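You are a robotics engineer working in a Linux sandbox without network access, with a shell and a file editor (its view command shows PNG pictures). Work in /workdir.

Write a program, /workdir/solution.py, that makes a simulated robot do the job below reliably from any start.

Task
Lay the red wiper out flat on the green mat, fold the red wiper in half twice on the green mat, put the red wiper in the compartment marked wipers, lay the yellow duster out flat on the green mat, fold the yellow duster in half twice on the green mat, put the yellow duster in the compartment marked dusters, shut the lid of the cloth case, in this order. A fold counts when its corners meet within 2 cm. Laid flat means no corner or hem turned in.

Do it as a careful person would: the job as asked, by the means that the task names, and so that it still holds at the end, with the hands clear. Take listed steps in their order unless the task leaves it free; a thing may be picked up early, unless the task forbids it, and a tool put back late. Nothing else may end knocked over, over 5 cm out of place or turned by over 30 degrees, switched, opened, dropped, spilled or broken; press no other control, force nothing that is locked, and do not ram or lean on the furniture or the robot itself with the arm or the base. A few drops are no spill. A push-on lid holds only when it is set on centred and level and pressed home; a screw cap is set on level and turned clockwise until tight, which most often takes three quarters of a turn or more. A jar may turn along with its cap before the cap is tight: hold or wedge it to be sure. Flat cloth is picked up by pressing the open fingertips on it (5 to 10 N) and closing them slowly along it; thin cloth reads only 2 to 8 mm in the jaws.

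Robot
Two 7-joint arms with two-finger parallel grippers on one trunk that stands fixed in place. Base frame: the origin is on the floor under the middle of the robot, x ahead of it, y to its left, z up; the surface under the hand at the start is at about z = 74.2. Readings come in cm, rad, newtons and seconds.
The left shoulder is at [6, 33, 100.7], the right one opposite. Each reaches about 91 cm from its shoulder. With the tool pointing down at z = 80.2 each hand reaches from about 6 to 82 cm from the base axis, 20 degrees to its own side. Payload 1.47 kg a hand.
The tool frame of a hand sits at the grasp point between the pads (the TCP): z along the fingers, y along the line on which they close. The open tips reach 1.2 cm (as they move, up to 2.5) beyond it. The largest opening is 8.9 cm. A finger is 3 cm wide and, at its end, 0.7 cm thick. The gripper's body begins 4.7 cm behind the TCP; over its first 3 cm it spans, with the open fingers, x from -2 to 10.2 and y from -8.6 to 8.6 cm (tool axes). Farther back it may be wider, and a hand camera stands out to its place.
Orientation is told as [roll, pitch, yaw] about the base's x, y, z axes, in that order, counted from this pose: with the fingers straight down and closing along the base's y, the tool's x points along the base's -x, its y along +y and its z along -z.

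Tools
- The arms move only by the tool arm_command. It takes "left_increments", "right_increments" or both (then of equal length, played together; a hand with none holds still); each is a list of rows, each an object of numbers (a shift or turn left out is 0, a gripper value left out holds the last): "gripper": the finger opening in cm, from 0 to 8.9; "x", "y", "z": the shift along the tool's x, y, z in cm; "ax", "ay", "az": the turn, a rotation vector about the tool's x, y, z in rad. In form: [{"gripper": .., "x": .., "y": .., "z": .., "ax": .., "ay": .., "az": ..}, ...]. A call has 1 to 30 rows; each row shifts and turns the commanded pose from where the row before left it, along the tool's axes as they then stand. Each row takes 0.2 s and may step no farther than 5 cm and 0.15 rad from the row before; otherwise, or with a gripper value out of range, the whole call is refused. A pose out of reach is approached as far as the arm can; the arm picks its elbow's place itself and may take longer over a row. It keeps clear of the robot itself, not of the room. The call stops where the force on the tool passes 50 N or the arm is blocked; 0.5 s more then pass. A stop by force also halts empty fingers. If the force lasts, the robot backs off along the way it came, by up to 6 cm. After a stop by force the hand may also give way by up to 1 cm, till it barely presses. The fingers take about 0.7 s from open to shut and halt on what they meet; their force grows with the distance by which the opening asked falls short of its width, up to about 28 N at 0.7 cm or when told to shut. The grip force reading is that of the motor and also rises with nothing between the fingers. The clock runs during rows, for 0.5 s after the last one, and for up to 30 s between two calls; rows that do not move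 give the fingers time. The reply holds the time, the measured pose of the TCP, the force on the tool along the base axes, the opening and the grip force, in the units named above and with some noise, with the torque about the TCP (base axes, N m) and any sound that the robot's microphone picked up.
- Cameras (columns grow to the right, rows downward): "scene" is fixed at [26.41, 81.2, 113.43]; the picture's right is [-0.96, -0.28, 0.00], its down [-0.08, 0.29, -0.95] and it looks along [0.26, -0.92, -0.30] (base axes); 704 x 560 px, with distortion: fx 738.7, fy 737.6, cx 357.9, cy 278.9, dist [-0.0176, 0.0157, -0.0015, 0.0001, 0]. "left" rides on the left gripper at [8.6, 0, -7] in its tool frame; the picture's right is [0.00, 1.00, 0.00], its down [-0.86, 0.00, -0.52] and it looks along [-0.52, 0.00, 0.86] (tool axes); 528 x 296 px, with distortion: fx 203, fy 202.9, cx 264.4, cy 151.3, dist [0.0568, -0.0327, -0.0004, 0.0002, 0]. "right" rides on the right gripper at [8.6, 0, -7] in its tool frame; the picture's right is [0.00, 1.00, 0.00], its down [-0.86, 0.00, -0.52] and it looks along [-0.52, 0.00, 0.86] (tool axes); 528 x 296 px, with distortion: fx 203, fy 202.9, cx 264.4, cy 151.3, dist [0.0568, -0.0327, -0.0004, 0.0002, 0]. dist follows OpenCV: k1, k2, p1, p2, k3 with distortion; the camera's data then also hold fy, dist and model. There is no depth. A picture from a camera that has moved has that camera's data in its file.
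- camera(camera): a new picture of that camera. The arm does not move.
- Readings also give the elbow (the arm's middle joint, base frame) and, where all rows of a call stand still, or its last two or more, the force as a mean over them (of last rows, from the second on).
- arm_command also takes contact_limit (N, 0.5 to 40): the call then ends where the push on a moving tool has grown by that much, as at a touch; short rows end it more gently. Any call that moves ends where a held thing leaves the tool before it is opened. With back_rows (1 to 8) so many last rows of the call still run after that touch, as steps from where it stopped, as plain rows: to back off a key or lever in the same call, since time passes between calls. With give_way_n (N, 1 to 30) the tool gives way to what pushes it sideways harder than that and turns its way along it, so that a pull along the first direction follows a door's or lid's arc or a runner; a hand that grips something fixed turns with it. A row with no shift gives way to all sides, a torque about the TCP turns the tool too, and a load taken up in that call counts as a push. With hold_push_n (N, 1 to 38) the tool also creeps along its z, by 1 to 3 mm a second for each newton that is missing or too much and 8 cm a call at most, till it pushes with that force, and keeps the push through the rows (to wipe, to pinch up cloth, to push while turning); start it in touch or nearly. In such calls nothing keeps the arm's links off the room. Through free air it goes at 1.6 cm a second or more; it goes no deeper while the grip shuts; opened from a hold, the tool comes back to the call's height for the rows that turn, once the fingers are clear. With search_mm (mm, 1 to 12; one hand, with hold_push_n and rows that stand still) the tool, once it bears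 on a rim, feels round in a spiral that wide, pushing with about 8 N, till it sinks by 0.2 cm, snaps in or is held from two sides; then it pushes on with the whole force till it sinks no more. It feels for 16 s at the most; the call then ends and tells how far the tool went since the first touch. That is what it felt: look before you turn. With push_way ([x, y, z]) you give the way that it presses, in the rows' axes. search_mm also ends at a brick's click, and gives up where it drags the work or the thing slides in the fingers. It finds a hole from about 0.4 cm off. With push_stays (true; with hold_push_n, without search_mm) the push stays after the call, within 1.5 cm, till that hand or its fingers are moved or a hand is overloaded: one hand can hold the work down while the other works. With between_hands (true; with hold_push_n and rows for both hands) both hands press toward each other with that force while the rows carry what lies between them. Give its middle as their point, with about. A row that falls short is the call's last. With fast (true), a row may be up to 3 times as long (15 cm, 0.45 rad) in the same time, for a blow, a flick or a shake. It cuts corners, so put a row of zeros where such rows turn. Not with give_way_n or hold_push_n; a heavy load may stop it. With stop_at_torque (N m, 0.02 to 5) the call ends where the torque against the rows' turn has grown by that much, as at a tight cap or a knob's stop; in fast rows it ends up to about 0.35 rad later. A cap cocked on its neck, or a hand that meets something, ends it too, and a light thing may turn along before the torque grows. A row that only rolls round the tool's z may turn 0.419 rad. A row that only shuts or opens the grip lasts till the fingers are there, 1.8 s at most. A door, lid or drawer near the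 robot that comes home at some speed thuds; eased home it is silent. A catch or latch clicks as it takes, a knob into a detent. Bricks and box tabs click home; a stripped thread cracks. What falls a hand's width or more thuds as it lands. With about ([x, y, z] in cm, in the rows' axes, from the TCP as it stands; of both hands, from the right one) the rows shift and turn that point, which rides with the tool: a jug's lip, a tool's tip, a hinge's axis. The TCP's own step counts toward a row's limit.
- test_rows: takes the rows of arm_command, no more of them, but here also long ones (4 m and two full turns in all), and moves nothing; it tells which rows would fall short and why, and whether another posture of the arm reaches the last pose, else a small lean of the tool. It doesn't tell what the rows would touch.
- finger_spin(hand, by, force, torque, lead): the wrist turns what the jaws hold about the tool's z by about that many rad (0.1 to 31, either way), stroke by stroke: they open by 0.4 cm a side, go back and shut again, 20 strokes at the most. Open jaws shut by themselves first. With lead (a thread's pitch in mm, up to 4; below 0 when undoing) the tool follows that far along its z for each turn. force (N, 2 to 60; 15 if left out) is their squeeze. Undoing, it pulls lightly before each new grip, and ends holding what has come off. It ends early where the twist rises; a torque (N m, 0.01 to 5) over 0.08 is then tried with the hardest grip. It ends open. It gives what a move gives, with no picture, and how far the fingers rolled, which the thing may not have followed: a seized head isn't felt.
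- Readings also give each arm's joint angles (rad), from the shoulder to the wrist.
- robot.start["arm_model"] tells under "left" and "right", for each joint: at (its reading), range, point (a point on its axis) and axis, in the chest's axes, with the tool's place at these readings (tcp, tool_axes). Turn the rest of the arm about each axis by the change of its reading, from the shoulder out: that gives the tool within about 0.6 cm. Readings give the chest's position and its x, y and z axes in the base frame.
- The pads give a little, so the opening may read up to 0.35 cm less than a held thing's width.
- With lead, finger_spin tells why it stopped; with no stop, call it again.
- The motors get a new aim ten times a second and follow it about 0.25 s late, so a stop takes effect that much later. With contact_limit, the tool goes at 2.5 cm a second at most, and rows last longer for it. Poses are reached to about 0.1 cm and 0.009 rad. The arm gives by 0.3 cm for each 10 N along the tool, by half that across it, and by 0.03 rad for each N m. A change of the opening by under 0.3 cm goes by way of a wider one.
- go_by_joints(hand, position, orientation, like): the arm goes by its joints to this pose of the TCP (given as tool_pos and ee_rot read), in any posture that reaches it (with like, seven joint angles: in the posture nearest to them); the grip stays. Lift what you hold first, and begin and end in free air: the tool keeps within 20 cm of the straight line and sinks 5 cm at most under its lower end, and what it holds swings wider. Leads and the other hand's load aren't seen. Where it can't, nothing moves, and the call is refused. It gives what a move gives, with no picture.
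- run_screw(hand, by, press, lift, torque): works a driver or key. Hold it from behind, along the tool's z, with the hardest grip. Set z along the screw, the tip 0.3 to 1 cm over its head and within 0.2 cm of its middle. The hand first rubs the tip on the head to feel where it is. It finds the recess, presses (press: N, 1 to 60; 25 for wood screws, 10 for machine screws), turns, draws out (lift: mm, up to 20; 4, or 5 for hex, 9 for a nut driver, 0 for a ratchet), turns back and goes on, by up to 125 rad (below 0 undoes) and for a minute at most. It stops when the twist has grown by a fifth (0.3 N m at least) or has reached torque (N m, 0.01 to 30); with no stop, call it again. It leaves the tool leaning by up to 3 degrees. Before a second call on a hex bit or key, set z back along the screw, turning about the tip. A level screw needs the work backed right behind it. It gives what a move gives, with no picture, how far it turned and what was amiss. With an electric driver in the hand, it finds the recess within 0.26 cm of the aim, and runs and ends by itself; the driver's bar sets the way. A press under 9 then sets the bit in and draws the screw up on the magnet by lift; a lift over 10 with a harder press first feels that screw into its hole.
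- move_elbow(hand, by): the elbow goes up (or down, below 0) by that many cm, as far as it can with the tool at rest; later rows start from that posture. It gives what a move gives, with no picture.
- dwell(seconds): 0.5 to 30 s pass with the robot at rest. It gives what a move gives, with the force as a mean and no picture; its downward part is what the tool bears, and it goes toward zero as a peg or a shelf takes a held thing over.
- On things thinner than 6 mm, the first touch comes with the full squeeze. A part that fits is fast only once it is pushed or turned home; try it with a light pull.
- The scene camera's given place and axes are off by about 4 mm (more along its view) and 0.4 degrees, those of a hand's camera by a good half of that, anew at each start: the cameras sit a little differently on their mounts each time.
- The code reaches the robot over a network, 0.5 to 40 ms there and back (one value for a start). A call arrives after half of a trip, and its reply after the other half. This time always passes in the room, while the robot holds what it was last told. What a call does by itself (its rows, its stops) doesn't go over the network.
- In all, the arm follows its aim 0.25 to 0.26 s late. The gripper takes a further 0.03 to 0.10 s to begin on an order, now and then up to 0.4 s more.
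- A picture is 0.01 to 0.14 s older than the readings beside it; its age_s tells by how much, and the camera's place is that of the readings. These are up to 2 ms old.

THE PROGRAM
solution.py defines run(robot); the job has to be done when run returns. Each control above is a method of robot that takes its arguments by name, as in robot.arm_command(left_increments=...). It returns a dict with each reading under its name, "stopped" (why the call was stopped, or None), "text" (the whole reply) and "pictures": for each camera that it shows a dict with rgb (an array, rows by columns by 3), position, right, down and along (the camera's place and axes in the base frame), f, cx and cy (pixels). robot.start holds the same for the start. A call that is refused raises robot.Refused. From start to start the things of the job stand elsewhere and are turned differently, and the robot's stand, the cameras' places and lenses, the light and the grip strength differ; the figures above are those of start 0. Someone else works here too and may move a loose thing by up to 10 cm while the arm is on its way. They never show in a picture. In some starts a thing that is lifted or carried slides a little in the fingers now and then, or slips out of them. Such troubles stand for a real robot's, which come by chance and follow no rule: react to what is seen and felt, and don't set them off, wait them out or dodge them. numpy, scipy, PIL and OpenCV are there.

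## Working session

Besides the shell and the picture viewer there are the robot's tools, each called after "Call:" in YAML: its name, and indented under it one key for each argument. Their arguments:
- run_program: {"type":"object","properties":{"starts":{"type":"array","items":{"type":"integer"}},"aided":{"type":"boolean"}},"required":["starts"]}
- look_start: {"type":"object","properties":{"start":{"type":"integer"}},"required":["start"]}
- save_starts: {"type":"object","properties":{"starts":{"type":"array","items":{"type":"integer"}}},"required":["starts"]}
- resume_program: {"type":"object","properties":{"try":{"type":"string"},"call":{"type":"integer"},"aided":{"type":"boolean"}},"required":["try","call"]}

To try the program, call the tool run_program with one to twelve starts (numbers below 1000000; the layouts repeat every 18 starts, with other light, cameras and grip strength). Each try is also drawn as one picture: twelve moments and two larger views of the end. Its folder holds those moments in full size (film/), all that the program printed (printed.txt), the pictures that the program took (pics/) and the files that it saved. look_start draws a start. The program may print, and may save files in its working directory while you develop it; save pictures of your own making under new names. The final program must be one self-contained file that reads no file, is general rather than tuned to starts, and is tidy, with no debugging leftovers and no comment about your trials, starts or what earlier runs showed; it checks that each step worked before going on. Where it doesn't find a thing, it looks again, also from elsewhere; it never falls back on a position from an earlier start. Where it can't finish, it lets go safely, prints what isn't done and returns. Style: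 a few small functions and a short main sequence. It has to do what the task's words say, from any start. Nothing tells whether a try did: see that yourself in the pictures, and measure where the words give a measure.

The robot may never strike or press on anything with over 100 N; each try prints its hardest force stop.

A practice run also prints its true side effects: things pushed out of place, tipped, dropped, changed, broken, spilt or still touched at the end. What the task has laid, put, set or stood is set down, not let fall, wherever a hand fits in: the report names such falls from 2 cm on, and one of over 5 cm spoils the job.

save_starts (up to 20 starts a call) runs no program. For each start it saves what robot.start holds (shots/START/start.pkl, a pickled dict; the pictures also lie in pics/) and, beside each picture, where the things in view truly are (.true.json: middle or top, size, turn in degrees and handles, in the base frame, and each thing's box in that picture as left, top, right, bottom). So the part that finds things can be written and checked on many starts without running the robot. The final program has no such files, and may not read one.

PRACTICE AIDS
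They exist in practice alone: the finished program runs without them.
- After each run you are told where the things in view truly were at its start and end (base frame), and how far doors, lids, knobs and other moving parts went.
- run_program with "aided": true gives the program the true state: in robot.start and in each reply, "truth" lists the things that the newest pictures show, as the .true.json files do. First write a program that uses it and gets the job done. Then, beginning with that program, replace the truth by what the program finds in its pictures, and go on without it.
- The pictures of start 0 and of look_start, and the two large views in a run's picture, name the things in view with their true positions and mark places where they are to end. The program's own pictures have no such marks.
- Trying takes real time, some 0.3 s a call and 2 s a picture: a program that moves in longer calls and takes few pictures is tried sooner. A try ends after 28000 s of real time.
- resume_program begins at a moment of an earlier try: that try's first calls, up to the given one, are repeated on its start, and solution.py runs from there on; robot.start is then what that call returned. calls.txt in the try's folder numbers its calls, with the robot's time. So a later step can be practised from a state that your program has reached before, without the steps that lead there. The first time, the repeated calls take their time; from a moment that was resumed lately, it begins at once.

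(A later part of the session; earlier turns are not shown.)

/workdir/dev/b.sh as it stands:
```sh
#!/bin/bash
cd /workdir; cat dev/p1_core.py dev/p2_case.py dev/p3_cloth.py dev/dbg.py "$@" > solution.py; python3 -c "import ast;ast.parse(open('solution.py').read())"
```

```bash
cd /workdir && ls && wc -l src/*.py && cat src/b.sh && cat src/c_cloth.py
```

```text
__pycache__
dev
log.txt
old
pics
runs
shots
solution.py
src
src_024
src_025
start0
  347 src/a_core.py
  221 src/b_case.py
  564 src/c_cloth.py
   69 src/spy.py
 1201 total
#!/bin/bash
# b.sh final | b.sh [extra files]
cd /workdir
if [ "$1" = final ]; then cat src/a_core.py src/b_case.py src/c_cloth.py > solution.py; else cat src/a_core.py src/b_case.py src/c_cloth.py src/spy.py "$@" > solution.py; fi
python3 -c "import ast;ast.parse(open('solution.py').read())"
# ---------------------------------------------------------------- cloth: seeing

SIDE = 29.5   # a cloth's side
FLAT = 1.0    # the greatest flaw of a cloth that counts as flat
X, Y = np.eye(2)


def silhouette(view, colour):
    """The pixels of the largest patch of a colour, and its border to a fraction of a pixel."""
    _, parts, stats, _ = cv2.connectedComponentsWithStats(opened(view.colour[colour], 3))
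    patch = parts == 1 + np.argmax(np.r_[stats[1:, cv2.CC_STAT_AREA], 0])
    if patch.sum() < 300:
        return patch, np.zeros((1, 2))
    tint = view.rgb[..., 0] - view.rgb[..., 1 if colour == "red" else 2]
    tint = np.where(grown(~patch, 3), tint / max(np.median(tint[patch]), 1) * grown(patch, 5), 1)
    fine = np.uint8(cv2.resize(np.float32(tint), None, fx=4, fy=4) > 0.3)
    return patch, (max(cv2.findContours(fine, cv2.RETR_EXTERNAL, cv2.CHAIN_APPROX_NONE)[0], key=len)[:, 0] - 1.5) / 4


class Outline:
    """The outline of a cloth, seen from above."""

    STEP = 0.25

    def __init__(self, view, colour, z):
        patch, border = silhouette(view, colour)
        edge = gaussian_filter1d(on_plane(view.camera, border, z), 2.0, axis=0, mode="wrap")
        moments = cv2.moments(np.float32(edge))
        self.area = moments["m00"]
        self.middle = np.array([moments["m10"], moments["m01"]]) / max(self.area, 1)
        self.found = 100 < self.area < 1400 and np.abs(self.middle - [55, 0]).max() < 80
        self.whole = not (grown(patch, 5) & ~np.pad(view.clear[1:-1, 1:-1], 1)).any()
        if self.found:
            run = np.concatenate([[0], np.cumsum(np.linalg.norm(np.diff(edge, axis=0), axis=1))])
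            self.edge = np.stack([np.interp(np.arange(0, run[-1], self.STEP), run, e) for e in edge.T], 1)
            self.cover = cv2.fillPoly(np.zeros(MAP_SHAPE, np.uint8), [np.int32(to_cells(self.edge)[:, ::-1] + 0.5)], 1) > 0

    def bends(self, arm):
        """For each point of the outline, the inner angle between the points an arm's length away, and the way that halves it."""
        before, after = (np.roll(self.edge, sign * int(arm / self.STEP), 0) - self.edge for sign in (1, -1))
        sense = np.sign(cross(self.edge, np.roll(self.edge, -1, 0)).sum())
        angle = np.arctan2(sense * cross(after, before), (after * before).sum(1)) % (2 * np.pi)
        return angle, way(np.arctan2(after[:, 1], after[:, 0]) + sense * angle / 2).T

    def corners(self, widest=2.65):
        """The places where the outline juts out."""
        angle, inward = self.bends(4.0)
        sharpest = (angle == minimum_filter1d(angle, 17, mode="wrap")) & (angle < widest)
        return [Corner(self.edge[i], inward[i], angle[i]) for i in np.flatnonzero(sharpest)]

    def inward(self, a, b):
        """The direction into the cloth, square to the line from a to b."""
        return leftward(unit(b - a)) * np.sign(cross(b - a, self.middle - a))

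    def straying(self, a, b):
        """How far the cloth stands out beyond the line from a to b, plus how far its edge falls short of it."""
        out = (a - self.edge) @ self.inward(a, b)
        slot = np.int32(((self.edge - a) @ unit(b - a)) // 2)
        short = [-out[slot == s].max() for s in range(int(np.linalg.norm(b - a) // 2)) if (slot == s).any()]
        return out.max() + np.maximum(short, 0).sum() / max(len(short), 1)

    def frame(self):
        """Where the corners would be if the middle parts of the four sides ran on straight."""
        box, lines = np.array(cv2.boxPoints(cv2.minAreaRect(np.float32(self.edge))), float), []
        for a, b in zip(box, np.roll(box, -1, 0)):
            share, off = (self.edge - a) @ (b - a) / ((b - a) @ (b - a)), np.abs(cross(unit(b - a), self.edge - a))
            near = self.edge[(abs(share - 0.5) < 0.3) & (off < 4)]
            fit = cv2.fitLine(np.float32(near if len(near) > 5 else [a, b]), cv2.DIST_HUBER, 0, 0.01, 0.01).ravel()
            lines.append((fit[2:], fit[:2]))
        return np.array([p + u * cross(q - p, v) / cross(u, v) for (p, u), (q, v) in zip(lines, np.roll(lines, 1, 0))], float)

    def ends(self, direction):
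        """The frame's corners: the two that lie toward a direction, then the other two; the left one first."""
        frame = self.frame()
        frame = frame[np.argsort(-frame @ direction)]
        return np.array([pair[np.argsort(-cross(direction, pair))] for pair in (frame[:2], frame[2:])])

    def threads(self, direction, inset=2.0):
        """The lines over the cloth that run a little inside its left and its right side, each from its front end to its rear."""
        lines = []
        for (front, rear), side in zip(self.ends(direction).swapaxes(0, 1), (1, -1)):
            along = unit(front - rear)
            start = rear - side * inset * leftward(along)
            reach = ((self.edge - start) @ along)[np.abs(cross(along, self.edge - start)) < 0.25]
            lines.append(start + np.outer([reach.max(), reach.min()] if len(reach) else [0, 0], along))
        return np.array(lines)

    def lengths(self, direction, inset=2.0):
        return np.linalg.norm(np.diff(self.threads(direction, inset), axis=1)[:, 0], axis=1)

    def shortages(self, direction):
        """By how much the cloth is too short along a direction, on ten threads from its left side to its right."""
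        lengths = np.array([self.lengths(direction, inset) for inset in np.linspace(2.2, 13.3, 5)])
        return SIDE - np.r_[lengths[:, 0], lengths[::-1, 1]]

    def flaw(self):
        """By how much the cloth is too short in the worst place, or a hem is turned in."""
        frame = self.frame()
        hems = frame + np.linspace(0.1, 0.9, 15)[:, None, None] * (np.roll(frame, -1, 0) - frame)
        dent = np.linalg.norm(hems[..., None, :] - self.edge, axis=-1).min(-1).max()
        return max(dent - 0.6, self.shortages(X).max(), self.shortages(Y).max())

    def blunt_corners(self):
        """Those of the frame's corners at which the cloth has no sharp tip."""
        angle = self.bends(1.75)[0]
        return [p for p in self.frame() if angle[np.linalg.norm(self.edge - p, axis=1) < 3].min(initial=np.pi) > 2.13]

    def overhang(self, mat):
        return np.abs(self.edge - mat).max() - MAT_HALF

    def lies_flat(self, mat):
        return self.area > 0.92 * SIDE ** 2 and self.flaw() < FLAT and not self.blunt_corners() and self.overhang(mat) < 1

    def covers(self, points):
        return self.cover[tuple(np.moveaxis(np.int32(np.clip(to_cells(points) + 0.5, 0, np.array(MAP_SHAPE) - 1)), -1, 0))]

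    def seat(self, tip, inward, opening):
        """The spot nearest to a tip where both open fingertips, closing inward, stand on the cloth."""
        turn = np.array([inward, leftward(inward)])
        spots = tip + np.stack(np.meshgrid(np.arange(0, 8, 0.2), np.arange(-5, 5, 0.2)), -1).reshape(-1, 2) @ turn
        sole = np.array([[opening / 2 + out, side] for out in (0.3, 0.9) for side in np.linspace(-1.5, 1.5, 7)])
        shares = [self.covers(spots[:, None] + sign * sole @ turn).mean(1) for sign in (1, -1)]
        return spots[np.argmin(np.linalg.norm(spots - tip, axis=1) + 50 * np.maximum(0.8 - np.minimum(*shares), 0))]


def find_cloth(rig, colour, spot, distance, height=LOW, z=TABLE + 0.3):
    """A cloth's whole outline; it is sought at a spot first, then all over the table."""
    for place, away in [(spot, distance)] + [(p, 54) for p in LOOKOUTS]:
        cloth = Outline(rig.look_down(place, away, height), colour, z)
        if cloth.found and not cloth.whole:
            cloth = Outline(rig.look_down(cloth.middle + [3, 0], min(away + 12, 56), CLEAR), colour, z)
        if cloth.found:
            return cloth
        height = CLEAR
    raise Trouble(f"the {colour} cloth is not to be seen")


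# ---------------------------------------------------------------- cloth: handling

PINCH_Z = TABLE + TIP + 0.3
PINCH = 4.4   # the opening from which cloth is pinched
PRESS = 8.5   # the force with which the fingertips take hold of flat cloth


def clearance(left, right):
    """The gap between the two arms, or between the two hands with their cameras, seen from above."""
    arms = [np.linspace(SHOULDER[hand][:2], p[:2], 25) for hand, p in zip(HANDS, (left, right))]
    hands = [p[:2] + np.array([[-9, 0], [-5, 0], [2.5, 0], [0, 5], [0, -5]]) @ [way(p[3]), leftward(way(p[3]))] for p in (left, right)]
    return min(cdist(*arms).min() - 12, cdist(*hands).min() - 7)


def grasps_at(hand, xy, inward):
    """The grasps in which a hand can pinch at a spot with its jaws along a direction, the easier one first."""
    grasps = [Grasp(aim(hand, xy, PINCH_Z, bearing(inward) + side * np.pi / 2), side) for side in (1, -1)]
    return sorted((g for g in grasps if abs(twist(hand, g.pose)) < 2.7 and 20.5 < stretch(hand, g.pose) < 65.5),
                  key=lambda g: abs(twist(hand, g.pose)))


def best_pair(lefts, rights):
    """The cost of the most comfortable pair of grasps for the two hands, and that pair."""
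    pairs = [(max(0, 6 - gap) ** 2 / 8 + 0.15 * (abs(twist("left", a.pose)) + abs(twist("right", b.pose))), {"left": a, "right": b})
             for a in lefts for b in rights for gap in [clearance(a.pose, b.pose)] if gap > 1.5 and a.pose[1] > b.pose[1] - 12]
    return cheapest(pairs)


def hover(rig, poses, opening, above=3.5, height=LOW):
    rig.travel({h: shifted(p, z=above) for h, p in poses.items()}, height, grip=opening)


def descend(rig, poses):
    """Brings hovering hands straight over their poses, then down to them or till they touch."""
    rig.move({h: [shifted(p, z=min(1.5, rig.where(h)[2] - p[2]))] for h, p in poses.items()}, 10)
    rig.move({h: [p] for h, p in poses.items()}, contact_limit=8)


def stroke(rig, grasps, first, last, force):
    """Opens or shuts the fingers slowly while they press on the cloth."""
    widths = np.linspace(first, last, int(abs(last - first) / 0.4) + 1)
    rig.command({h: [{}] * 4 + [{"gripper": float(b), "y": float(g.side * (b - a) / 2), "z": float(tips(a) - tips(b))}
                                for a, b in zip(widths, widths[1:])] for h, g in grasps.items()}, hold_push_n=force)


def slide(rig, poses, shift, force):
    """Presses the fingertips on the cloth and draws its top layer along."""
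    descend(rig, poses)
    steps = int(np.linalg.norm(shift) / 0.5) + 1
    rig.command({h: [{}] * 4 + [row_between(p, shifted(p, shift / steps))] * steps + [{}] for h, p in poses.items()}, hold_push_n=force)


def check_hold(rig, hands):
    if not all(map(rig.holds, hands)):
        raise Trouble("a hand has no cloth")


def pinch(rig, grasps, opening=PINCH):
    """Pinches up the cloth under hovering hands."""
    descend(rig, {h: g.pose for h, g in grasps.items()})
    stroke(rig, grasps, opening, 0, PRESS)
    rig.grip(grasps, 0)
    rig.rise(grasps, 2.5, 5)
    check_hold(rig, grasps)


def pick(rig, grasps, opening=PINCH):
    hover(rig, {h: g.pose for h, g in grasps.items()}, opening, 6)
    pinch(rig, grasps, opening)


class Pair:
    """Both hands, moved as one with the cloth between them. Its angle is square to the line through the hands."""

    def __init__(self, rig):
        self.rig = rig
        self.poses = {h: rig.where(h) for h in HANDS}
        gap = (self.poses["left"] - self.poses["right"])[:2]
        self.centre, self.span = self.poses["right"][:2] + gap / 2, np.linalg.norm(gap)
        self.angle = wrapped(bearing(gap) - np.pi / 2)

    def paths(self, stages, angle, span=None):
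        """The hands' poses for stages (centre, height of the fingertips), at an angle or at a list of angles."""
        paths = {h: [] for h in HANDS}
        for (centre, height), angle in zip(stages, np.broadcast_to(angle, len(stages))):
            turn = np.array([way(angle - self.angle), leftward(way(angle - self.angle))])
            for hand, p in self.poses.items():
                xy = centre + (p[:2] - self.centre) @ turn * (span or self.span) / self.span
                paths[hand].append(pose(xy, TABLE + TIP + height, p[3] + angle - self.angle, p[4:] @ turn))
        return paths

    def carry(self, stages, angle, speed, span=None, **options):
        self.rig.move(self.paths(stages, angle, span), speed, grip=0, **options)
        check_hold(self.rig, HANDS)

    def bring(self, goal, angle, heights, speed):
        """Lifts the cloth to the first height, and turns it on its way to a goal, which it reaches at the second."""
        shares = np.array([0, 0.33, 0.67, 1])
        self.carry([(self.centre + (goal - self.centre) * s, np.interp(s, [0, 0.5], heights)) for s in shares],
                   self.angle + (angle - self.angle) * shares, speed)

    def lay(self, goal, angle, sense, track, speed=9.0):
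        """Lays the hanging halves down, trailing, along a track of (distance past the goal, height), and lets the fold tip over."""
        ahead = sense * way(angle)
        self.carry([(goal + past * ahead, height) for past, height in track], angle, speed)
        self.rig.grip(HANDS, 1.8)
        past, height = track[-1]
        self.rig.move(self.paths([(goal + (past + 2.2) * ahead, height + up) for up in (2.2, 10)], angle), 8)


# ---------------------------------------------------------------- laying out

def work_spot(mat, slack):
    """The place nearest to both arms among those within a slack of the mat's middle."""
    return np.clip([50.0, -2.0], mat - slack, mat + slack)


def fetch(rig, mat, cloth, z):
    """Lifts the cloth by its middle from where it lies, at a height, and sets it down on the mat."""
    hand = "left" if cloth.middle[1] > 0 else "right"
    grasp = Grasp(aim(hand, cloth.seat(cloth.middle, Y, PINCH), z, np.pi), 0)
    hover(rig, {hand: grasp.pose}, PINCH, 7, CLEAR)
    rig.move({hand: [grasp.pose]}, contact_limit=6)
    stroke(rig, {hand: grasp}, PINCH, 0, PRESS)
    rig.grip([hand], 0)
    goal = pose(work_spot(mat + [0, 10], 5), TABLE + 4.5, grasp.pose[3])
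    rig.move({hand: [shifted(grasp.pose, z=32), shifted(goal, z=30), shifted(goal, 8 * Y)]}, 15)
    rig.grip([hand], PINCH)


def open_up(rig, mat, colour, cloth, last_hold):
    """Draws the heap out over the mat by a tip, and takes a second hold at the widest point of its side."""
    corners = sorted(cloth.corners(), key=lambda c: 6 * abs(c.angle - np.pi / 2) - np.linalg.norm(c.point - last_hold))
    grasps = [g for c in corners for g in grasps_at("left", cloth.seat(c.point + 4.6 * c.inward, c.inward, 4.8), c.inward)
              if g.pose[0] + max(9, -12 * np.cos(g.pose[3])) < mat[0] + 33]
    if not grasps:
        fetch(rig, mat, cloth, PINCH_Z)
        raise Trouble("the cloth was out of the left hand's reach")
    first, direction = grasps[0], way(0.7)
    end = np.array([64.5, np.clip(mat[1] + 15, 9, 14)])
    last_hold[:] = first.pose[:2]
    pick(rig, {"left": first}, 4.8)
    last_hold[:] = end
    heading = bearing(direction) + np.pi / 2
    track = [pose(end - 38 * s * direction, TABLE + TIP + 1.5 + 38.5 * s, heading) for s in (1, 0.75, 0.5, 0.25, 0)]
    rig.move({"left": [shifted(rig.where("left"), z=22)] + track}, 20, grip=0)
    check_hold(rig, ["left"])
    kite = Outline(rig.look_down(end - 20 * direction + [4, -10], 46), colour, TABLE + 0.3)
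    options = []
    for corner in kite.corners(widest=2.8) if kite.found else []:
        apart, inward = np.linalg.norm(corner.point - end), kite.inward(corner.point, end)
        cost, pair = best_pair([Grasp(rig.where("left"), first.side)], grasps_at("right", kite.seat(corner.point, inward, PINCH), inward))
        if apart > 19 and pair:
            cost += abs(apart - 25) / 4 + 2 * abs(corner.angle - np.pi / 2) - abs(cross(direction, corner.point - end)) / 3
            options.append((cost, pair))
    if not options:
        raise Trouble("the cloth offers no second hold")
    pair = cheapest(options)[1]
    pick(rig, {"right": pair["right"]})
    return pair


def trailing_side(cloth, ahead, holds):
    """Grasps at the ends of the stretch of outline that looks most like a whole side and was laid down first."""
    corners, options = cloth.corners(), []
    rear = min([c.point @ ahead for c in corners], default=0)
    for a, b in product(corners, corners):
        apart, behind = np.linalg.norm(a.point - b.point), a.point @ ahead - rear
        if 18 < apart < 1.2 * SIDE and behind <= min(b.point @ ahead - rear, 6):
            inward = cloth.inward(a.point, b.point)
            spots = [cloth.seat(c.point, inward, PINCH) for c in (a, b)]
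            cost, pair = cheapest([best_pair(grasps_at("left", p, inward), grasps_at("right", q, inward)) for p, q in (spots, spots[::-1])])
            cost += (abs(apart - SIDE) + behind) / 4 + cloth.straying(a.point, b.point) / 2
            cost += 1.5 * abs(a.angle - np.pi / 2) + abs(b.angle - np.pi / 2) + any(np.linalg.norm(b.point - p) < 8 for p in holds)
            options.append((cost, pair))
    return cheapest(options)[1]


def lay_out(rig, mat, grasps, sense):
    """Lifts the cloth by both hands, pulls it taut and lays it down, drawing it along x; tells where the hands let go."""
    pair = Pair(rig)
    y = work_spot(mat, 4.5)[1]
    end = np.array([np.clip(mat[0] + sense * 18.5, 31, farthest(y, SIDE - 3) - 3), y])
    start = end - 31 * sense * X
    pair.bring(start, 0.0, (14, 34), 20)
    pair.carry([(start, 34)], 0.0, 2.5, max(pair.span, SIDE + 3), contact_limit=2.5)
    track = [(start + past * sense * X, height) for past, height in ((2, 27), (12, 18), (22, 9), (31, 0.7))]
    pair.carry(track, 0.0, 20, Pair(rig).span - 0.6)
    holds = [rig.where(h)[:2] for h in HANDS]
    stroke(rig, grasps, 0.2, 6.0, 4.0)
    rig.rise(HANDS, 8)
    return holds


def drag(rig, cloth, direction, distance):
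    """Presses on the cloth just inside one side and slides it that way, which draws out pleats and unrolls the opposite hem."""
    left, right = cloth.ends(direction)[0]
    along, opening = unit(left - right), 6.5
    if direction[0]:
        offsets = {"left": 9.3 * direction[0], "right": -9.3 * direction[0]}
    else:
        worst = np.average(np.linspace(12.5, -12.5, 10), weights=np.maximum(cloth.shortages(direction), 0.3) ** 2)
        offsets, opening = {"left" if direction[1] > 0 else "right": np.clip(worst, -7, 7)}, 8.4
    poses, inward = {}, leftward(along)
    for hand, offset in offsets.items():
        spot = (left + right) / 2 + offset * along - 2 * inward
        depth = max((cloth.seat(spot + finger * along, inward, 0) - spot) @ inward for finger in (opening / 2, -opening / 2))
        for grasp in grasps_at(hand, spot + (depth + 0.3) * inward, along)[:1]:
            poses[hand] = shifted(grasp.pose, z=tips(opening) - TIP)
    if len(poses) == len(offsets):
        hover(rig, poses, opening, 5)
        slide(rig, poses, -distance * inward, PRESS)
        rig.rise(poses, 6, 10, grip=opening + 0.5)


def drag_wanted(cloth, mat, direction):
    """How far to drag the cloth in a direction to make it whole and bring it on the mat, as far as there is room."""
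    bounds = np.clip(mat + [[-23, -29], [23, 22]], [26, -99], [farthest(cloth.middle[1], 18.6) + 2, 99])
    room = (bounds @ direction).max() - (cloth.edge @ direction).max()
    short, off_mat = cloth.shortages(direction).max(), ((mat - cloth.edge) @ direction).max() - MAT_HALF
    return min(room, 10, max((2 * short + 1.5) * (short >= FLAT), (off_mat + 2.5) * (off_mat > 0)))


def iron(rig, cloth, corner):
    """Pins the cloth near a corner with one finger and strokes the tip out with the other."""
    inward = unit(cloth.middle - corner)
    hands = HANDS if corner[1] > cloth.middle[1] else HANDS[::-1]
    for hand, grasp in [(h, g) for h in hands for g in grasps_at(h, corner + 4.2 * inward, inward)][:1]:
        hover(rig, {hand: grasp.pose}, 0.8, 5)
        descend(rig, {hand: grasp.pose})
        stroke(rig, {hand: grasp}, 0.8, 5.4, 5.0)
        rig.rise([hand], 6, 10)


def smooth_out(rig, mat, colour, spot, sense):
    """Drags a cloth that has just been laid down by each side that needs it, and irons its corners; gives its outline."""
    cloth = find_cloth(rig, colour, spot, 44)
    sound = min(Y, -Y, key=lambda side: cloth.straying(*cloth.ends(side)[0]))
    for turn, direction in enumerate([-sense * X, sound, sense * X, -sound] * 2):
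        if cloth.area < 690 or cloth.flaw() > np.interp(turn, [0, 4], [8, 2.5]):
            break
        distance = drag_wanted(cloth, mat, direction)
        if distance > 2:
            drag(rig, cloth, direction, distance)
            cloth = find_cloth(rig, colour, cloth.middle + distance * direction, 44)
    if cloth.flaw() < 2 * FLAT and cloth.blunt_corners():
        for corner in cloth.blunt_corners():
            iron(rig, cloth, corner)
        cloth = find_cloth(rig, colour, cloth.middle, 44)
    return cloth


def lay_flat(rig, mat, colour, spot):
    """Works the cloth till it is seen to lie flat on the mat, and gives its outline."""
    cloth = find_cloth(rig, colour, spot, 52, CLEAR)
    ahead, holds, last_hold = X, [], cloth.middle.copy()
    for attempt in range(22):
        if cloth.lies_flat(mat):
            return cloth
        try:
            spread = cloth.area > (700 if attempt % 6 == 5 else 380) and cloth.overhang(mat) < 12
            grasps, sense = trailing_side(cloth, ahead, holds) if spread else None, 1
            if grasps:
                pick(rig, grasps)
                left, right = (g.pose[:2] for g in grasps.values())
                sense = -1 if cross(left - right, cloth.middle - right) < 0 else 1
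            else:
                grasps = open_up(rig, mat, colour, cloth, last_hold)
            holds, ahead = lay_out(rig, mat, grasps, sense), sense * X
            cloth = smooth_out(rig, mat, colour, np.mean(holds, 0) - 12 * ahead, sense)
        except Trouble as trouble:
            print(f"laying out the {colour} cloth: {trouble}; going on")
            rig.retreat()
            cloth = find_cloth(rig, colour, work_spot(mat, 3.5), 52, CLEAR)
    raise Trouble(f"the {colour} cloth does not come to lie flat")


# ---------------------------------------------------------------- folding and stowing

FOLD_TRACK = [(-11, 14), (-8.5, 12.2), (-2.5, 7.2), (3.5, 2.7), (5.2, 1.6)]
STOW_TRACK = [(-6.5, 16), (-8.0, 14.8), (-8.0, 13.6), (-5.5, 12.3), (-0.5, 7.6), (3.7, 3.3), (5.0, 2.1)]


def fold_down(rig, goal, sense):
    pair = Pair(rig)
    pair.bring(goal - sense * 11 * X, 0.0, (16.5, 16.5), 10)
    pair.lay(goal, 0.0, sense, FOLD_TRACK)


def lay_strip(rig, colour, spot):
    """Lays the hanging halves down as a strip with its hems toward the robot, and gives its outline."""
    fold_down(rig, spot + 0.75 * X, 1)
    strip = find_cloth(rig, colour, spot + 4 * X, 38)
    if np.abs(strip.lengths(X) - SIDE / 2).max() > 0.8 or np.abs(strip.lengths(Y) - SIDE).max() > 1.2:
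        raise Trouble("the corners of the first fold do not meet")
    return strip


def take_by_fold(rig, cloth, sense, half_span, tilt, height):
    """Grasps a folded cloth at both ends of its fold, which faces along x, with the hands' cameras turned away from each other."""
    left, right = cloth.threads(sense * X)[::sense, 0]
    across = unit(left - right)
    ahead = -sense * leftward(across)
    grasps = {h: Grasp(aim(h, (left + right) / 2 - 0.85 * ahead + side * half_span * across, PINCH_Z + 0.5, bearing(-side * across),
                           -tilt * (ahead + side * 0.7 * across)), sense * side) for h, side in zip(HANDS, (1, -1))}
    hover(rig, {h: g.pose for h, g in grasps.items()}, 3.8, 4, height)
    pinch(rig, grasps, 3.8)
    pair = Pair(rig)
    pair.carry([(pair.centre - back * ahead, height) for back, height in ((2, 8), (6, 14), (8, 17))], pair.angle, 10)


def fold_first(rig, mat, colour, cloth):
    """Folds the flat cloth into a strip whose hems reach just over the mat's near edge, and gives the strip's outline."""
    middles = cloth.threads(X).mean(1)
    heading = bearing(middles[0] - middles[1])
    pick(rig, {h: Grasp(aim(h, middle, PINCH_Z, heading), 0) for h, middle in zip(HANDS, middles)})
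    y = np.clip(-9, mat[1] - 5.5, mat[1] + 5.5)
    if VARIANT["relay"]:
        strip = lay_strip(rig, colour, np.array([mat[0] - 6, y]))
        take_by_fold(rig, strip, 1, SIDE / 2 - 2, 0.05, LOW)
    return lay_strip(rig, colour, np.array([mat[0] - MAT_HALF - 2.4 + SIDE / 4, y]))


def fold_second(rig, mat, colour, strip, sense):
    """Folds the strip into a packet whose new fold faces along x, in the given sense; gives the packet's outline.

    On the mat a pinch takes the top layer alone. On the slicker table, where the hems lie, it takes both.
    """
    hem, fold = strip.threads(Y).mean(1)
    across = unit(fold - hem)
    hem[0] = mat[0] - MAT_HALF - 2.1
    right = Grasp(aim("right", hem, PINCH_Z + 0.1, bearing(-across), 0.12 * across), 0)
    if VARIANT["together"]:
        left = Grasp(aim("left", fold + 0.85 * across, PINCH_Z + 0.45, bearing(-across), -0.35 * across), 0)
        pick(rig, {"left": left, "right": right})
    else:
        left = Grasp(aim("left", fold + 1.4 * across, PINCH_Z + 0.1, bearing(-across)), 0)
        hover(rig, {"left": left.pose}, PINCH)
        descend(rig, {"left": left.pose})
        stroke(rig, {"left": left}, PINCH, 0, PRESS)
        rig.grip(["left"], 0)
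        rig.move({"left": [left.pose + pose(0.8 * across, 0.7, 0, -0.33 * across)]}, 5)
        hover(rig, {"right": right.pose}, PINCH)
        descend(rig, {"right": right.pose})
        stroke(rig, {"right": right}, PINCH, 0, PRESS)
        rig.grip(HANDS, 0)
        rig.move({h: [shifted(rig.where(h), z=TABLE + 5.2 - rig.where(h)[2])] for h in HANDS}, 5, grip=0)
        check_hold(rig, HANDS)
    spot = np.clip([47.5, 10.0], mat - 11.5, mat + 11.5)
    fold_down(rig, spot, sense)
    return find_packet(rig, colour, spot, LOW, TABLE + 0.6)


def find_packet(rig, colour, spot, height, z):
    """The twice folded cloth's outline, if its layers cover one another."""
    packet = find_cloth(rig, colour, spot, 26 if height == LOW else 34, height, z)
    if np.abs(np.array([packet.lengths(X), packet.lengths(Y)]) - SIDE / 2).max() > 1.8:
        raise Trouble("the packet's corners do not meet")
    return packet


def stow(rig, mat, case, colour, packet, sense):
    """Fetches the case, with the cloth's compartment next to the packet, and lays the packet in."""
    goal = np.array([max(mat[0] - 13.5, 45), packet.edge[:, 1].min() - 22.5, np.pi * (sense > 0)])
    persist(rig, move_case, mat, case, goal)
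    packet = find_packet(rig, colour, packet.middle, CLEAR, TABLE + 0.6)
    take_by_fold(rig, packet, sense, 6.4, 0.1, CLEAR)
    pair, angle = Pair(rig), wrapped(2 * case[2]) / 2
    spot = on_case(case, [0, -sense * CASE_HALF[1] / 2, 0])[:2]
    pair.carry([(pair.centre, 20)], pair.angle, 10)
    pair.carry([(spot - sense * 5 * way(angle), 20)], angle, 8)
    pair.lay(spot, angle, sense, STOW_TRACK, 7)
    if np.abs(find_packet(rig, colour, spot, CLEAR, TABLE + 1.0).edge - spot).max() > CASE_HALF[0] + 0.5:
        raise Trouble("the packet does not lie within its compartment")


# ---------------------------------------------------------------- the job

def park_case(rig, mat, case):
    persist(rig, move_case, mat, case, np.array([*(mat - [2, 47]), -np.pi / 2]))


def free_cloth(rig, mat, case, colour):
    """Takes the cloth off the case if it lies in or on it; gives its place."""
    for _ in range(4):
        cloth = find_cloth(rig, colour, work_spot(mat, 8), 52, CLEAR)
        if (np.abs((cloth.edge - case[:2]) @ np.column_stack([way(case[2]), leftward(way(case[2]))])) > CASE_HALF - 1).any(1).all():
            return cloth.middle
        fetch(rig, mat, cloth, PINCH_Z + 0.5)
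    raise Trouble(f"the {colour} cloth does not come off the case")


def put_away(rig, mat, case, colour, sense):
    """Lays a cloth out, folds it twice and stows it; begins anew if a step goes wrong."""
    spot = mat + [0.0, 38.0]
    for _ in range(6):
        park_case(rig, mat, case)
        cloth = lay_flat(rig, mat, colour, spot)
        try:
            strip = fold_first(rig, mat, colour, cloth)
            packet = fold_second(rig, mat, colour, strip, sense)
            return stow(rig, mat, case, colour, packet, sense)
        except Trouble as trouble:
            print(f"the {colour} cloth: {trouble}; laying it out anew")
            rig.retreat()
            spot = persist(rig, free_cloth, mat, case, colour)
    raise Trouble(f"the {colour} cloth keeps losing its shape")


def run(robot):
    rig = Rig(robot)
    undone = ["fold and stow the red wiper", "fold and stow the yellow duster", "put the case back and shut its lid"]
    try:
        rig.retreat()
        mat, home = persist(rig, survey)
        case = home.copy()
        park_case(rig, mat, case)
        persist(rig, calibrate, mat)
        for colour, sense in (("red", 1), ("yellow", -1)):
            put_away(rig, mat, case, colour, sense)
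            undone.pop(0)
        persist(rig, move_case, mat, case, home - [*(1.5 * outward("right", home)), 0])
        persist(rig, shut_lid, mat, case)
        print("Done: both cloths are folded and in the shut case.")
    except (Trouble, robot.Refused) as trouble:
        print(f"Giving up, as {trouble}. Not done: {'; '.join(undone)}.")
    rig.retreat()
```

```bash
cd /workdir && cat src/a_core.py
```

```text
"""Lays out, folds and stows the red wiper and the yellow duster, and shuts the cloth case.

The case is parked beside the mat while a cloth is worked on, fetched for loading, and put back at the end.
Each fold is made by pinching the cloth's midline at both ends, letting the halves hang and laying them down.
Lengths are in cm, angles in rad, forces in N.
"""
import time
from collections import namedtuple
from contextlib import suppress
from itertools import product

import cv2
import numpy as np
from scipy.ndimage import gaussian_filter, gaussian_filter1d, minimum_filter1d
from scipy.optimize import least_squares, minimize
from scipy.spatial.distance import cdist
from scipy.spatial.transform import Rotation

HANDS = ("left", "right")
SHOULDER = {"left": np.array([6.0, 33.0, 100.7]), "right": np.array([6.0, -33.0, 100.7])}
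REST = {"left": np.array([48.0, 50.0]), "right": np.array([48.0, -52.0])}
LEAST_TURN = {"left": -0.2, "right": 0.3}   # where each wrist's full circle begins, from the arm's own direction
TOOL_DOWN = np.diag([-1.0, 1.0, -1.0])
TABLE = 74.2          # height of the work surface
TIP = 2.5             # the shut fingertips reach this far beyond the TCP
LOW = TABLE + 14      # TCP height that clears cloth
CLEAR = TABLE + 34    # TCP height that clears the open lid
CELL = 0.2            # size of a cell of the table maps
ORIGIN = np.array([10.0, -95.0])
MAP_SHAPE = (500, 880)
LOOKOUTS = np.array([[64.0, -5], [64, -35], [55, 30], [45, -55], [40, -10], [50, 55]])

Corner = namedtuple("Corner", "point inward angle")
Grasp = namedtuple("Grasp", "pose side")   # side: the sign of the tool's y toward the finger that moves, 0 for both


class Trouble(Exception):
    """A step has failed and can be tried again."""


# ---------------------------------------------------------------- geometry

def unit(v):
    return np.asarray(v, float) / max(np.linalg.norm(v), 1e-9)


def cross(a, b):
    return a[..., 0] * b[..., 1] - a[..., 1] * b[..., 0]


def way(angle):
    return np.array([np.cos(angle), np.sin(angle)])


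def leftward(v):
    return np.array([-v[1], v[0]])


def bearing(v):
    return float(np.arctan2(v[1], v[0]))


def wrapped(angle):
    return (angle + np.pi) % (2 * np.pi) - np.pi


def level(points, z):
    """Points of the table's plan, put at a height."""
    return np.concatenate([points, np.full((*points.shape[:-1], 1), z)], -1)


def pose(xy, z, heading, lean=(0.0, 0.0)):
    """A hand's pose: the TCP, the way its camera faces, and the way (and angle) its fingers lean."""
    return np.array([xy[0], xy[1], z, heading, lean[0], lean[1]], float)


def shifted(p, xy=(0.0, 0.0), z=0.0):
    return p + pose(xy, z, 0)


def axes(p):
    return (Rotation.from_rotvec([p[5], -p[4], 0]) * Rotation.from_euler("z", p[3])).as_matrix() @ TOOL_DOWN


def pose_of(place, frame, rough_heading):
    """The pose with these tool axes, its heading counted so that it lies near a rough one."""
    lean = unit(frame[:2, 2]) * np.arccos(np.clip(-frame[2, 2], -1, 1))
    upright = Rotation.from_rotvec([-lean[1], lean[0], 0]).as_matrix() @ frame
    return pose(place, place[2], rough_heading + wrapped(bearing(-upright[:2, 0]) - rough_heading), lean)


def tips(opening):
    """How far the fingertips reach beyond the TCP."""
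    return 5.5 * np.cos(np.arcsin(opening / 11 - 0.149)) - 3.0


def outward(hand, xy):
    return unit(np.asarray(xy)[:2] - SHOULDER[hand][:2])


def twist(hand, p):
    """How far the wrist is turned from the middle of its range."""
    return p[3] - bearing(outward(hand, p)) - LEAST_TURN[hand] - np.pi


def aim(hand, xy, z, heading, lean=(0.0, 0.0)):
    """A pose with its heading counted so that it lies within the wrist's range."""
    p = pose(xy, z, heading, lean)
    p[3] += wrapped(twist(hand, p)) - twist(hand, p)
    return p


def stretch(hand, p):
    """Distance from the shoulder to the wrist; the arm spans 64.8 cm."""
    along, to_shoulder = axes(p)[:, 2], SHOULDER[hand] - p[:3]
    wrist = p[:3] - 24.7 * along + 7.6 * unit(to_shoulder - along * (to_shoulder @ along))
    return np.linalg.norm(wrist - SHOULDER[hand])


def within_reach(hand, p):
    """The pose, turned no farther than the wrist allows and leaning as little as the arm's length demands."""
    p = p.copy()
    p[3] += np.clip(twist(hand, p), -3.0, 3.0) - twist(hand, p)
    for _ in range(40):
        if stretch(hand, p) > (63.6 if p[2] < LOW else 62.5):
            p[4:] += 0.025 * outward(hand, p)
    return p


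def farthest(y, span):
    """The greatest x at which the hands can work upright on the table, a span apart on both sides of a y."""
    return SHOULDER["left"][0] + np.sqrt(70.8 ** 2 - (SHOULDER["left"][1] + abs(y) - span / 2) ** 2)


def cheapest(options):
    """The (cost, choice) with the least cost."""
    return min(options, key=lambda option: option[0], default=(np.inf, None))


# ---------------------------------------------------------------- seeing

def to_cells(xy):
    return (np.asarray(xy) - ORIGIN) / CELL


def from_cells(cells):
    return np.asarray(cells) * CELL + ORIGIN


def opened(mask, size):
    return cv2.morphologyEx(mask.astype(np.uint8), cv2.MORPH_OPEN, np.ones((size, size)))


def grown(mask, size):
    return cv2.dilate(mask.astype(np.uint8), np.ones((size, size))) > 0


def remounted(camera, error):
    """A camera's data after a small turn about its own axes and a shift along them."""
    names = ("right", "down", "along")
    frame = np.array([camera[name] for name in names])
    turned = Rotation.from_rotvec(error[:3]).as_matrix().T @ frame
    return {**camera, **dict(zip(names, turned)), "position": camera["position"] + error[3:] @ frame}


def on_plane(camera, pixels, z):
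    """The points of the level plane at height z that show at these pixels."""
    lens = np.array([[camera["f"], 0, camera["cx"]], [0, camera["fy"], camera["cy"]], [0, 0, 1]])
    rays = cv2.undistortPoints(np.float64(pixels)[:, None], lens, np.float64(camera["dist"]))[:, 0]
    rays = rays @ [camera["right"], camera["down"]] + camera["along"]
    return camera["position"][:2] + rays[:, :2] * (z - camera["position"][2]) / np.minimum(rays[:, 2:], -0.05)


class View:
    """One picture of a hand's camera, sorted into colours, with the camera's geometry."""

    def __init__(self, picture):
        self.camera = dict(picture)
        self.rgb = rgb = cv2.GaussianBlur(np.asarray(picture["rgb"], np.float32), (3, 3), 0.6) + 4
        warm, cool = np.log(rgb[..., 0] / rgb[..., 1]), np.log(rgb[..., 2] / rgb[..., 1])
        pale = (np.hypot(warm, cool) < 0.22) & (rgb.min(-1) > 110)
        if pale.sum() > 2000:
            warm, cool = warm - np.median(warm[pale]), cool - np.median(cool[pale])
        self.colour = {"red": (warm > 0.27) & (cool > -0.45) & (warm > -1.2 * cool),
                       "yellow": (cool < -0.6) & (warm > -0.25) & (warm < 0.5),
                       "green": (warm < -0.25) & (cool > -0.5) & (cool < -0.03),
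                       "blue": (cool - warm > 0.18) & (cool > 0) & (warm < 0) & (rgb[..., 0] < 105),
                       "pale": (np.hypot(warm, cool) < 0.15) & (rgb.min(-1) > 80)}
        _, parts = cv2.connectedComponents(opened((rgb.max(-1) < 95) & (np.hypot(warm, cool) < 0.17), 5))
        self.clear = ~grown(np.isin(parts, parts[-3][parts[-3] > 0]), 9)   # not hidden by the fingers

    def pixels(self, points):
        """Where points show in the picture, and whether the lens takes them in at all."""
        c = self.camera
        d = np.asarray(points, np.float32) - np.float32(c["position"])
        depth = np.maximum(d @ np.float32(c["along"]), 0.01)
        x, y = d @ np.float32(c["right"]) / depth, d @ np.float32(c["down"]) / depth
        k1, k2, p1, p2, k3 = map(float, c["dist"])
        r2 = np.minimum(x * x + y * y, 2.4)
        bend = 1 + r2 * (k1 + r2 * (k2 + r2 * k3))
        u = c["f"] * (x * bend + 2 * p1 * x * y + p2 * (r2 + 2 * x * x)) + c["cx"]
        v = c["fy"] * (y * bend + p1 * (r2 + 2 * y * y) + 2 * p2 * x * y) + c["cy"]
        return np.stack([u, v], -1).astype(np.float32), r2 < 2.4

    def sample(self, image, points):
        """An image of this camera, read off at a grid of points in the room."""
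        uv, seen = self.pixels(points)
        uv[~seen] = -9
        return cv2.remap(np.float32(image), uv, None, cv2.INTER_LINEAR)

    def from_above(self, image, z=TABLE):
        """An image of this camera, laid on the level plane at height z as a table map."""
        return self.sample(image, level(from_cells(np.moveaxis(np.indices(MAP_SHAPE), 0, -1)), z))


# ---------------------------------------------------------------- moving

def row_between(a, b, grip=None):
    frame = axes(a)
    step = [*(frame.T @ (b[:3] - a[:3])), *Rotation.from_matrix(frame.T @ axes(b)).as_rotvec()]
    row = dict(zip(("x", "y", "z", "ax", "ay", "az"), map(float, step)))
    return row if grip is None else {**row, "gripper": float(grip)}


def resting(hand):
    return aim(hand, REST[hand], CLEAR + 2, np.pi)


def route(here, goal, height):
    """The poses by which a hand gets to a goal, keeping above a height on its way across."""
    floor = max(height, goal[2]) if np.linalg.norm(goal[:2] - here[:2]) > 3 else goal[2]
    return [shifted(here, z=max(floor - here[2], 0)), shifted(goal, z=floor - goal[2]), goal]


class Rig:
    """The two arms, moved through poses given in the base frame."""

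    def __init__(self, robot):
        self.robot = robot
        self.state = robot.start
        self.mounts = {h: np.zeros(6) for h in HANDS}   # how each camera sits, against its given place

    def where(self, hand):
        place = np.array(self.state[hand + "_tool_pos"], float)
        frame = Rotation.from_euler("xyz", self.state[hand + "_ee_rot"]).as_matrix() @ TOOL_DOWN
        roll = self.state[hand + "_joint angles"][6] * (1 if hand == "left" else -1)
        return pose_of(place, frame, bearing(outward(hand, place)) + np.pi + roll)

    def opening(self, hand):
        return self.state[hand + "_gripper_width"]

    def holds(self, hand):
        return 0.1 < self.opening(hand) < 1.6

    def command(self, rows, **options):
        """Runs rows; tells whether they ran to their end, which only an expected touch may prevent."""
        self.state = self.robot.arm_command(**{h + "_increments": r for h, r in rows.items()}, **options)
        if self.state["stopped"] and "contact_limit" not in options:
            raise Trouble(f"a move was stopped ({self.state['stopped']})")
        return not self.state["stopped"]

    def move(self, paths, speed=23.0, grip=None, **options):
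        """Moves the hands together through their lists of poses; tells whether they got to the end."""
        knots = {h: np.vstack([self.where(h)] + [within_reach(h, p) for p in path]) for h, path in paths.items()}
        legs = np.abs(np.diff(np.stack(list(knots.values())), axis=1))
        beats = np.maximum(np.linalg.norm(legs[..., :3], axis=-1) / (0.2 * speed),
                           (legs[..., 3] + np.linalg.norm(legs[..., 4:], axis=-1)) / 0.145).max(0)
        clock = np.concatenate([[0], np.cumsum(np.maximum(np.ceil(beats - 0.01), 1))])
        for first in range(0, int(clock[-1]), 30):
            ticks = np.arange(first, min(first + 30, clock[-1]) + 1)
            tracks = {h: np.stack([np.interp(ticks, clock, k) for k in knot.T], 1) for h, knot in knots.items()}
            if not self.command({h: [row_between(a, b, grip) for a, b in zip(t, t[1:])] for h, t in tracks.items()}, **options):
                return False
            for hand, track in tracks.items():
                miss = self.where(hand) - track[-1]
                if np.linalg.norm(miss[:3]) > 1.5 or abs(miss[3]) > 0.3:
                    raise Trouble(f"the {hand} arm fell short")
        return True

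    def rise(self, hands, by, speed=23.0, **options):
        return self.move({h: [shifted(self.where(h), z=by)] for h in hands}, speed, **options)

    def grip(self, hands, opening):
        self.command({h: [{"gripper": opening}] for h in hands})

    def travel(self, goals, height=LOW, grip=None):
        """Moves hands to their goals, keeping above a height. A hand that has no goal and holds nothing goes to rest."""
        idle = {h: resting(h) for h in HANDS if not self.holds(h)}
        self.move({h: route(self.where(h), goal, height) for h, goal in {**idle, **goals}.items()}, grip=grip)

    def look(self, hand):
        time.sleep(0.3)
        return View(remounted(self.robot.camera(camera=hand)["pictures"][hand], self.mounts[hand]))

    def look_down(self, xy, distance, height=LOW, heading=np.pi):
        """Brings a hand's camera over a spot of the table and takes a picture."""
        eye = "left" if xy[1] > 16 else "right"
        for hand in HANDS:
            if abs(self.state[hand + "_joint angles"][0]) > 1.1 and not self.holds(hand):
                self.travel({})
                self.straighten(hand)
        self.travel({eye: aim(eye, xy + 5.7 * way(heading), TABLE + distance - 9.5, heading, -0.35 * way(heading))}, height)
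        if self.opening(eye) < 8:
            self.grip([eye], 8.9)
        return self.look(eye)

    def straighten(self, hand):
        """Brings an arm to rest in the plain elbow-up posture, if its shoulder is wound up or its elbow overstretched."""
        joints = self.state[hand + "_joint angles"]
        if abs(joints[0]) > 0.8 or joints[3] < 0.6:
            with suppress(self.robot.Refused):
                self.state = self.robot.go_by_joints(hand=hand, position=resting(hand)[:3].tolist(), orientation=[0, 0, np.pi],
                                                     like=[0, 0.3, 0, 1.5, 0, 1.3, -0.4])

    def retreat(self):
        """Sets down whatever the hands hold, lets go, parts the hands and takes them to rest."""
        holders = [h for h in HANDS if self.holds(h)]
        with suppress(Trouble):
            if holders:
                self.rise(holders, min(0, TABLE + 4.2 - min(self.where(h)[2] for h in holders)), contact_limit=14)
        with suppress(Trouble):
            self.command({h: [{"gripper": float(np.clip(self.opening(h), 2.5, 8.9))}] for h in HANDS})
        with suppress(Trouble):
            raised = {h: shifted(self.where(h), z=max(CLEAR - self.where(h)[2], 0)) for h in HANDS}
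            gap = (raised["left"] - raised["right"])[:2]
            apart = unit(gap) * max(34 - np.linalg.norm(gap), 0) / 2
            self.move({h: [raised[h], shifted(raised[h], side * apart)] for h, side in zip(HANDS, (1, -1))})
        for sidestep, hand in product((0, 8), HANDS):
            with suppress(Trouble):
                here = self.where(hand)
                if np.linalg.norm(here - resting(hand)) > 2:
                    self.move({hand: route(shifted(here, sidestep * unit([55, 0] - here[:2])), resting(hand), CLEAR)})
            self.straighten(hand)


def persist(rig, step, *arguments, tries=4):
    """Does a step, and begins it again when it fails."""
    for left in reversed(range(tries)):
        try:
            return step(rig, *arguments)
        except Trouble as trouble:
            if not left:
                raise
            print(f"{step.__name__}: {trouble}; trying again")
            rig.retreat()
```

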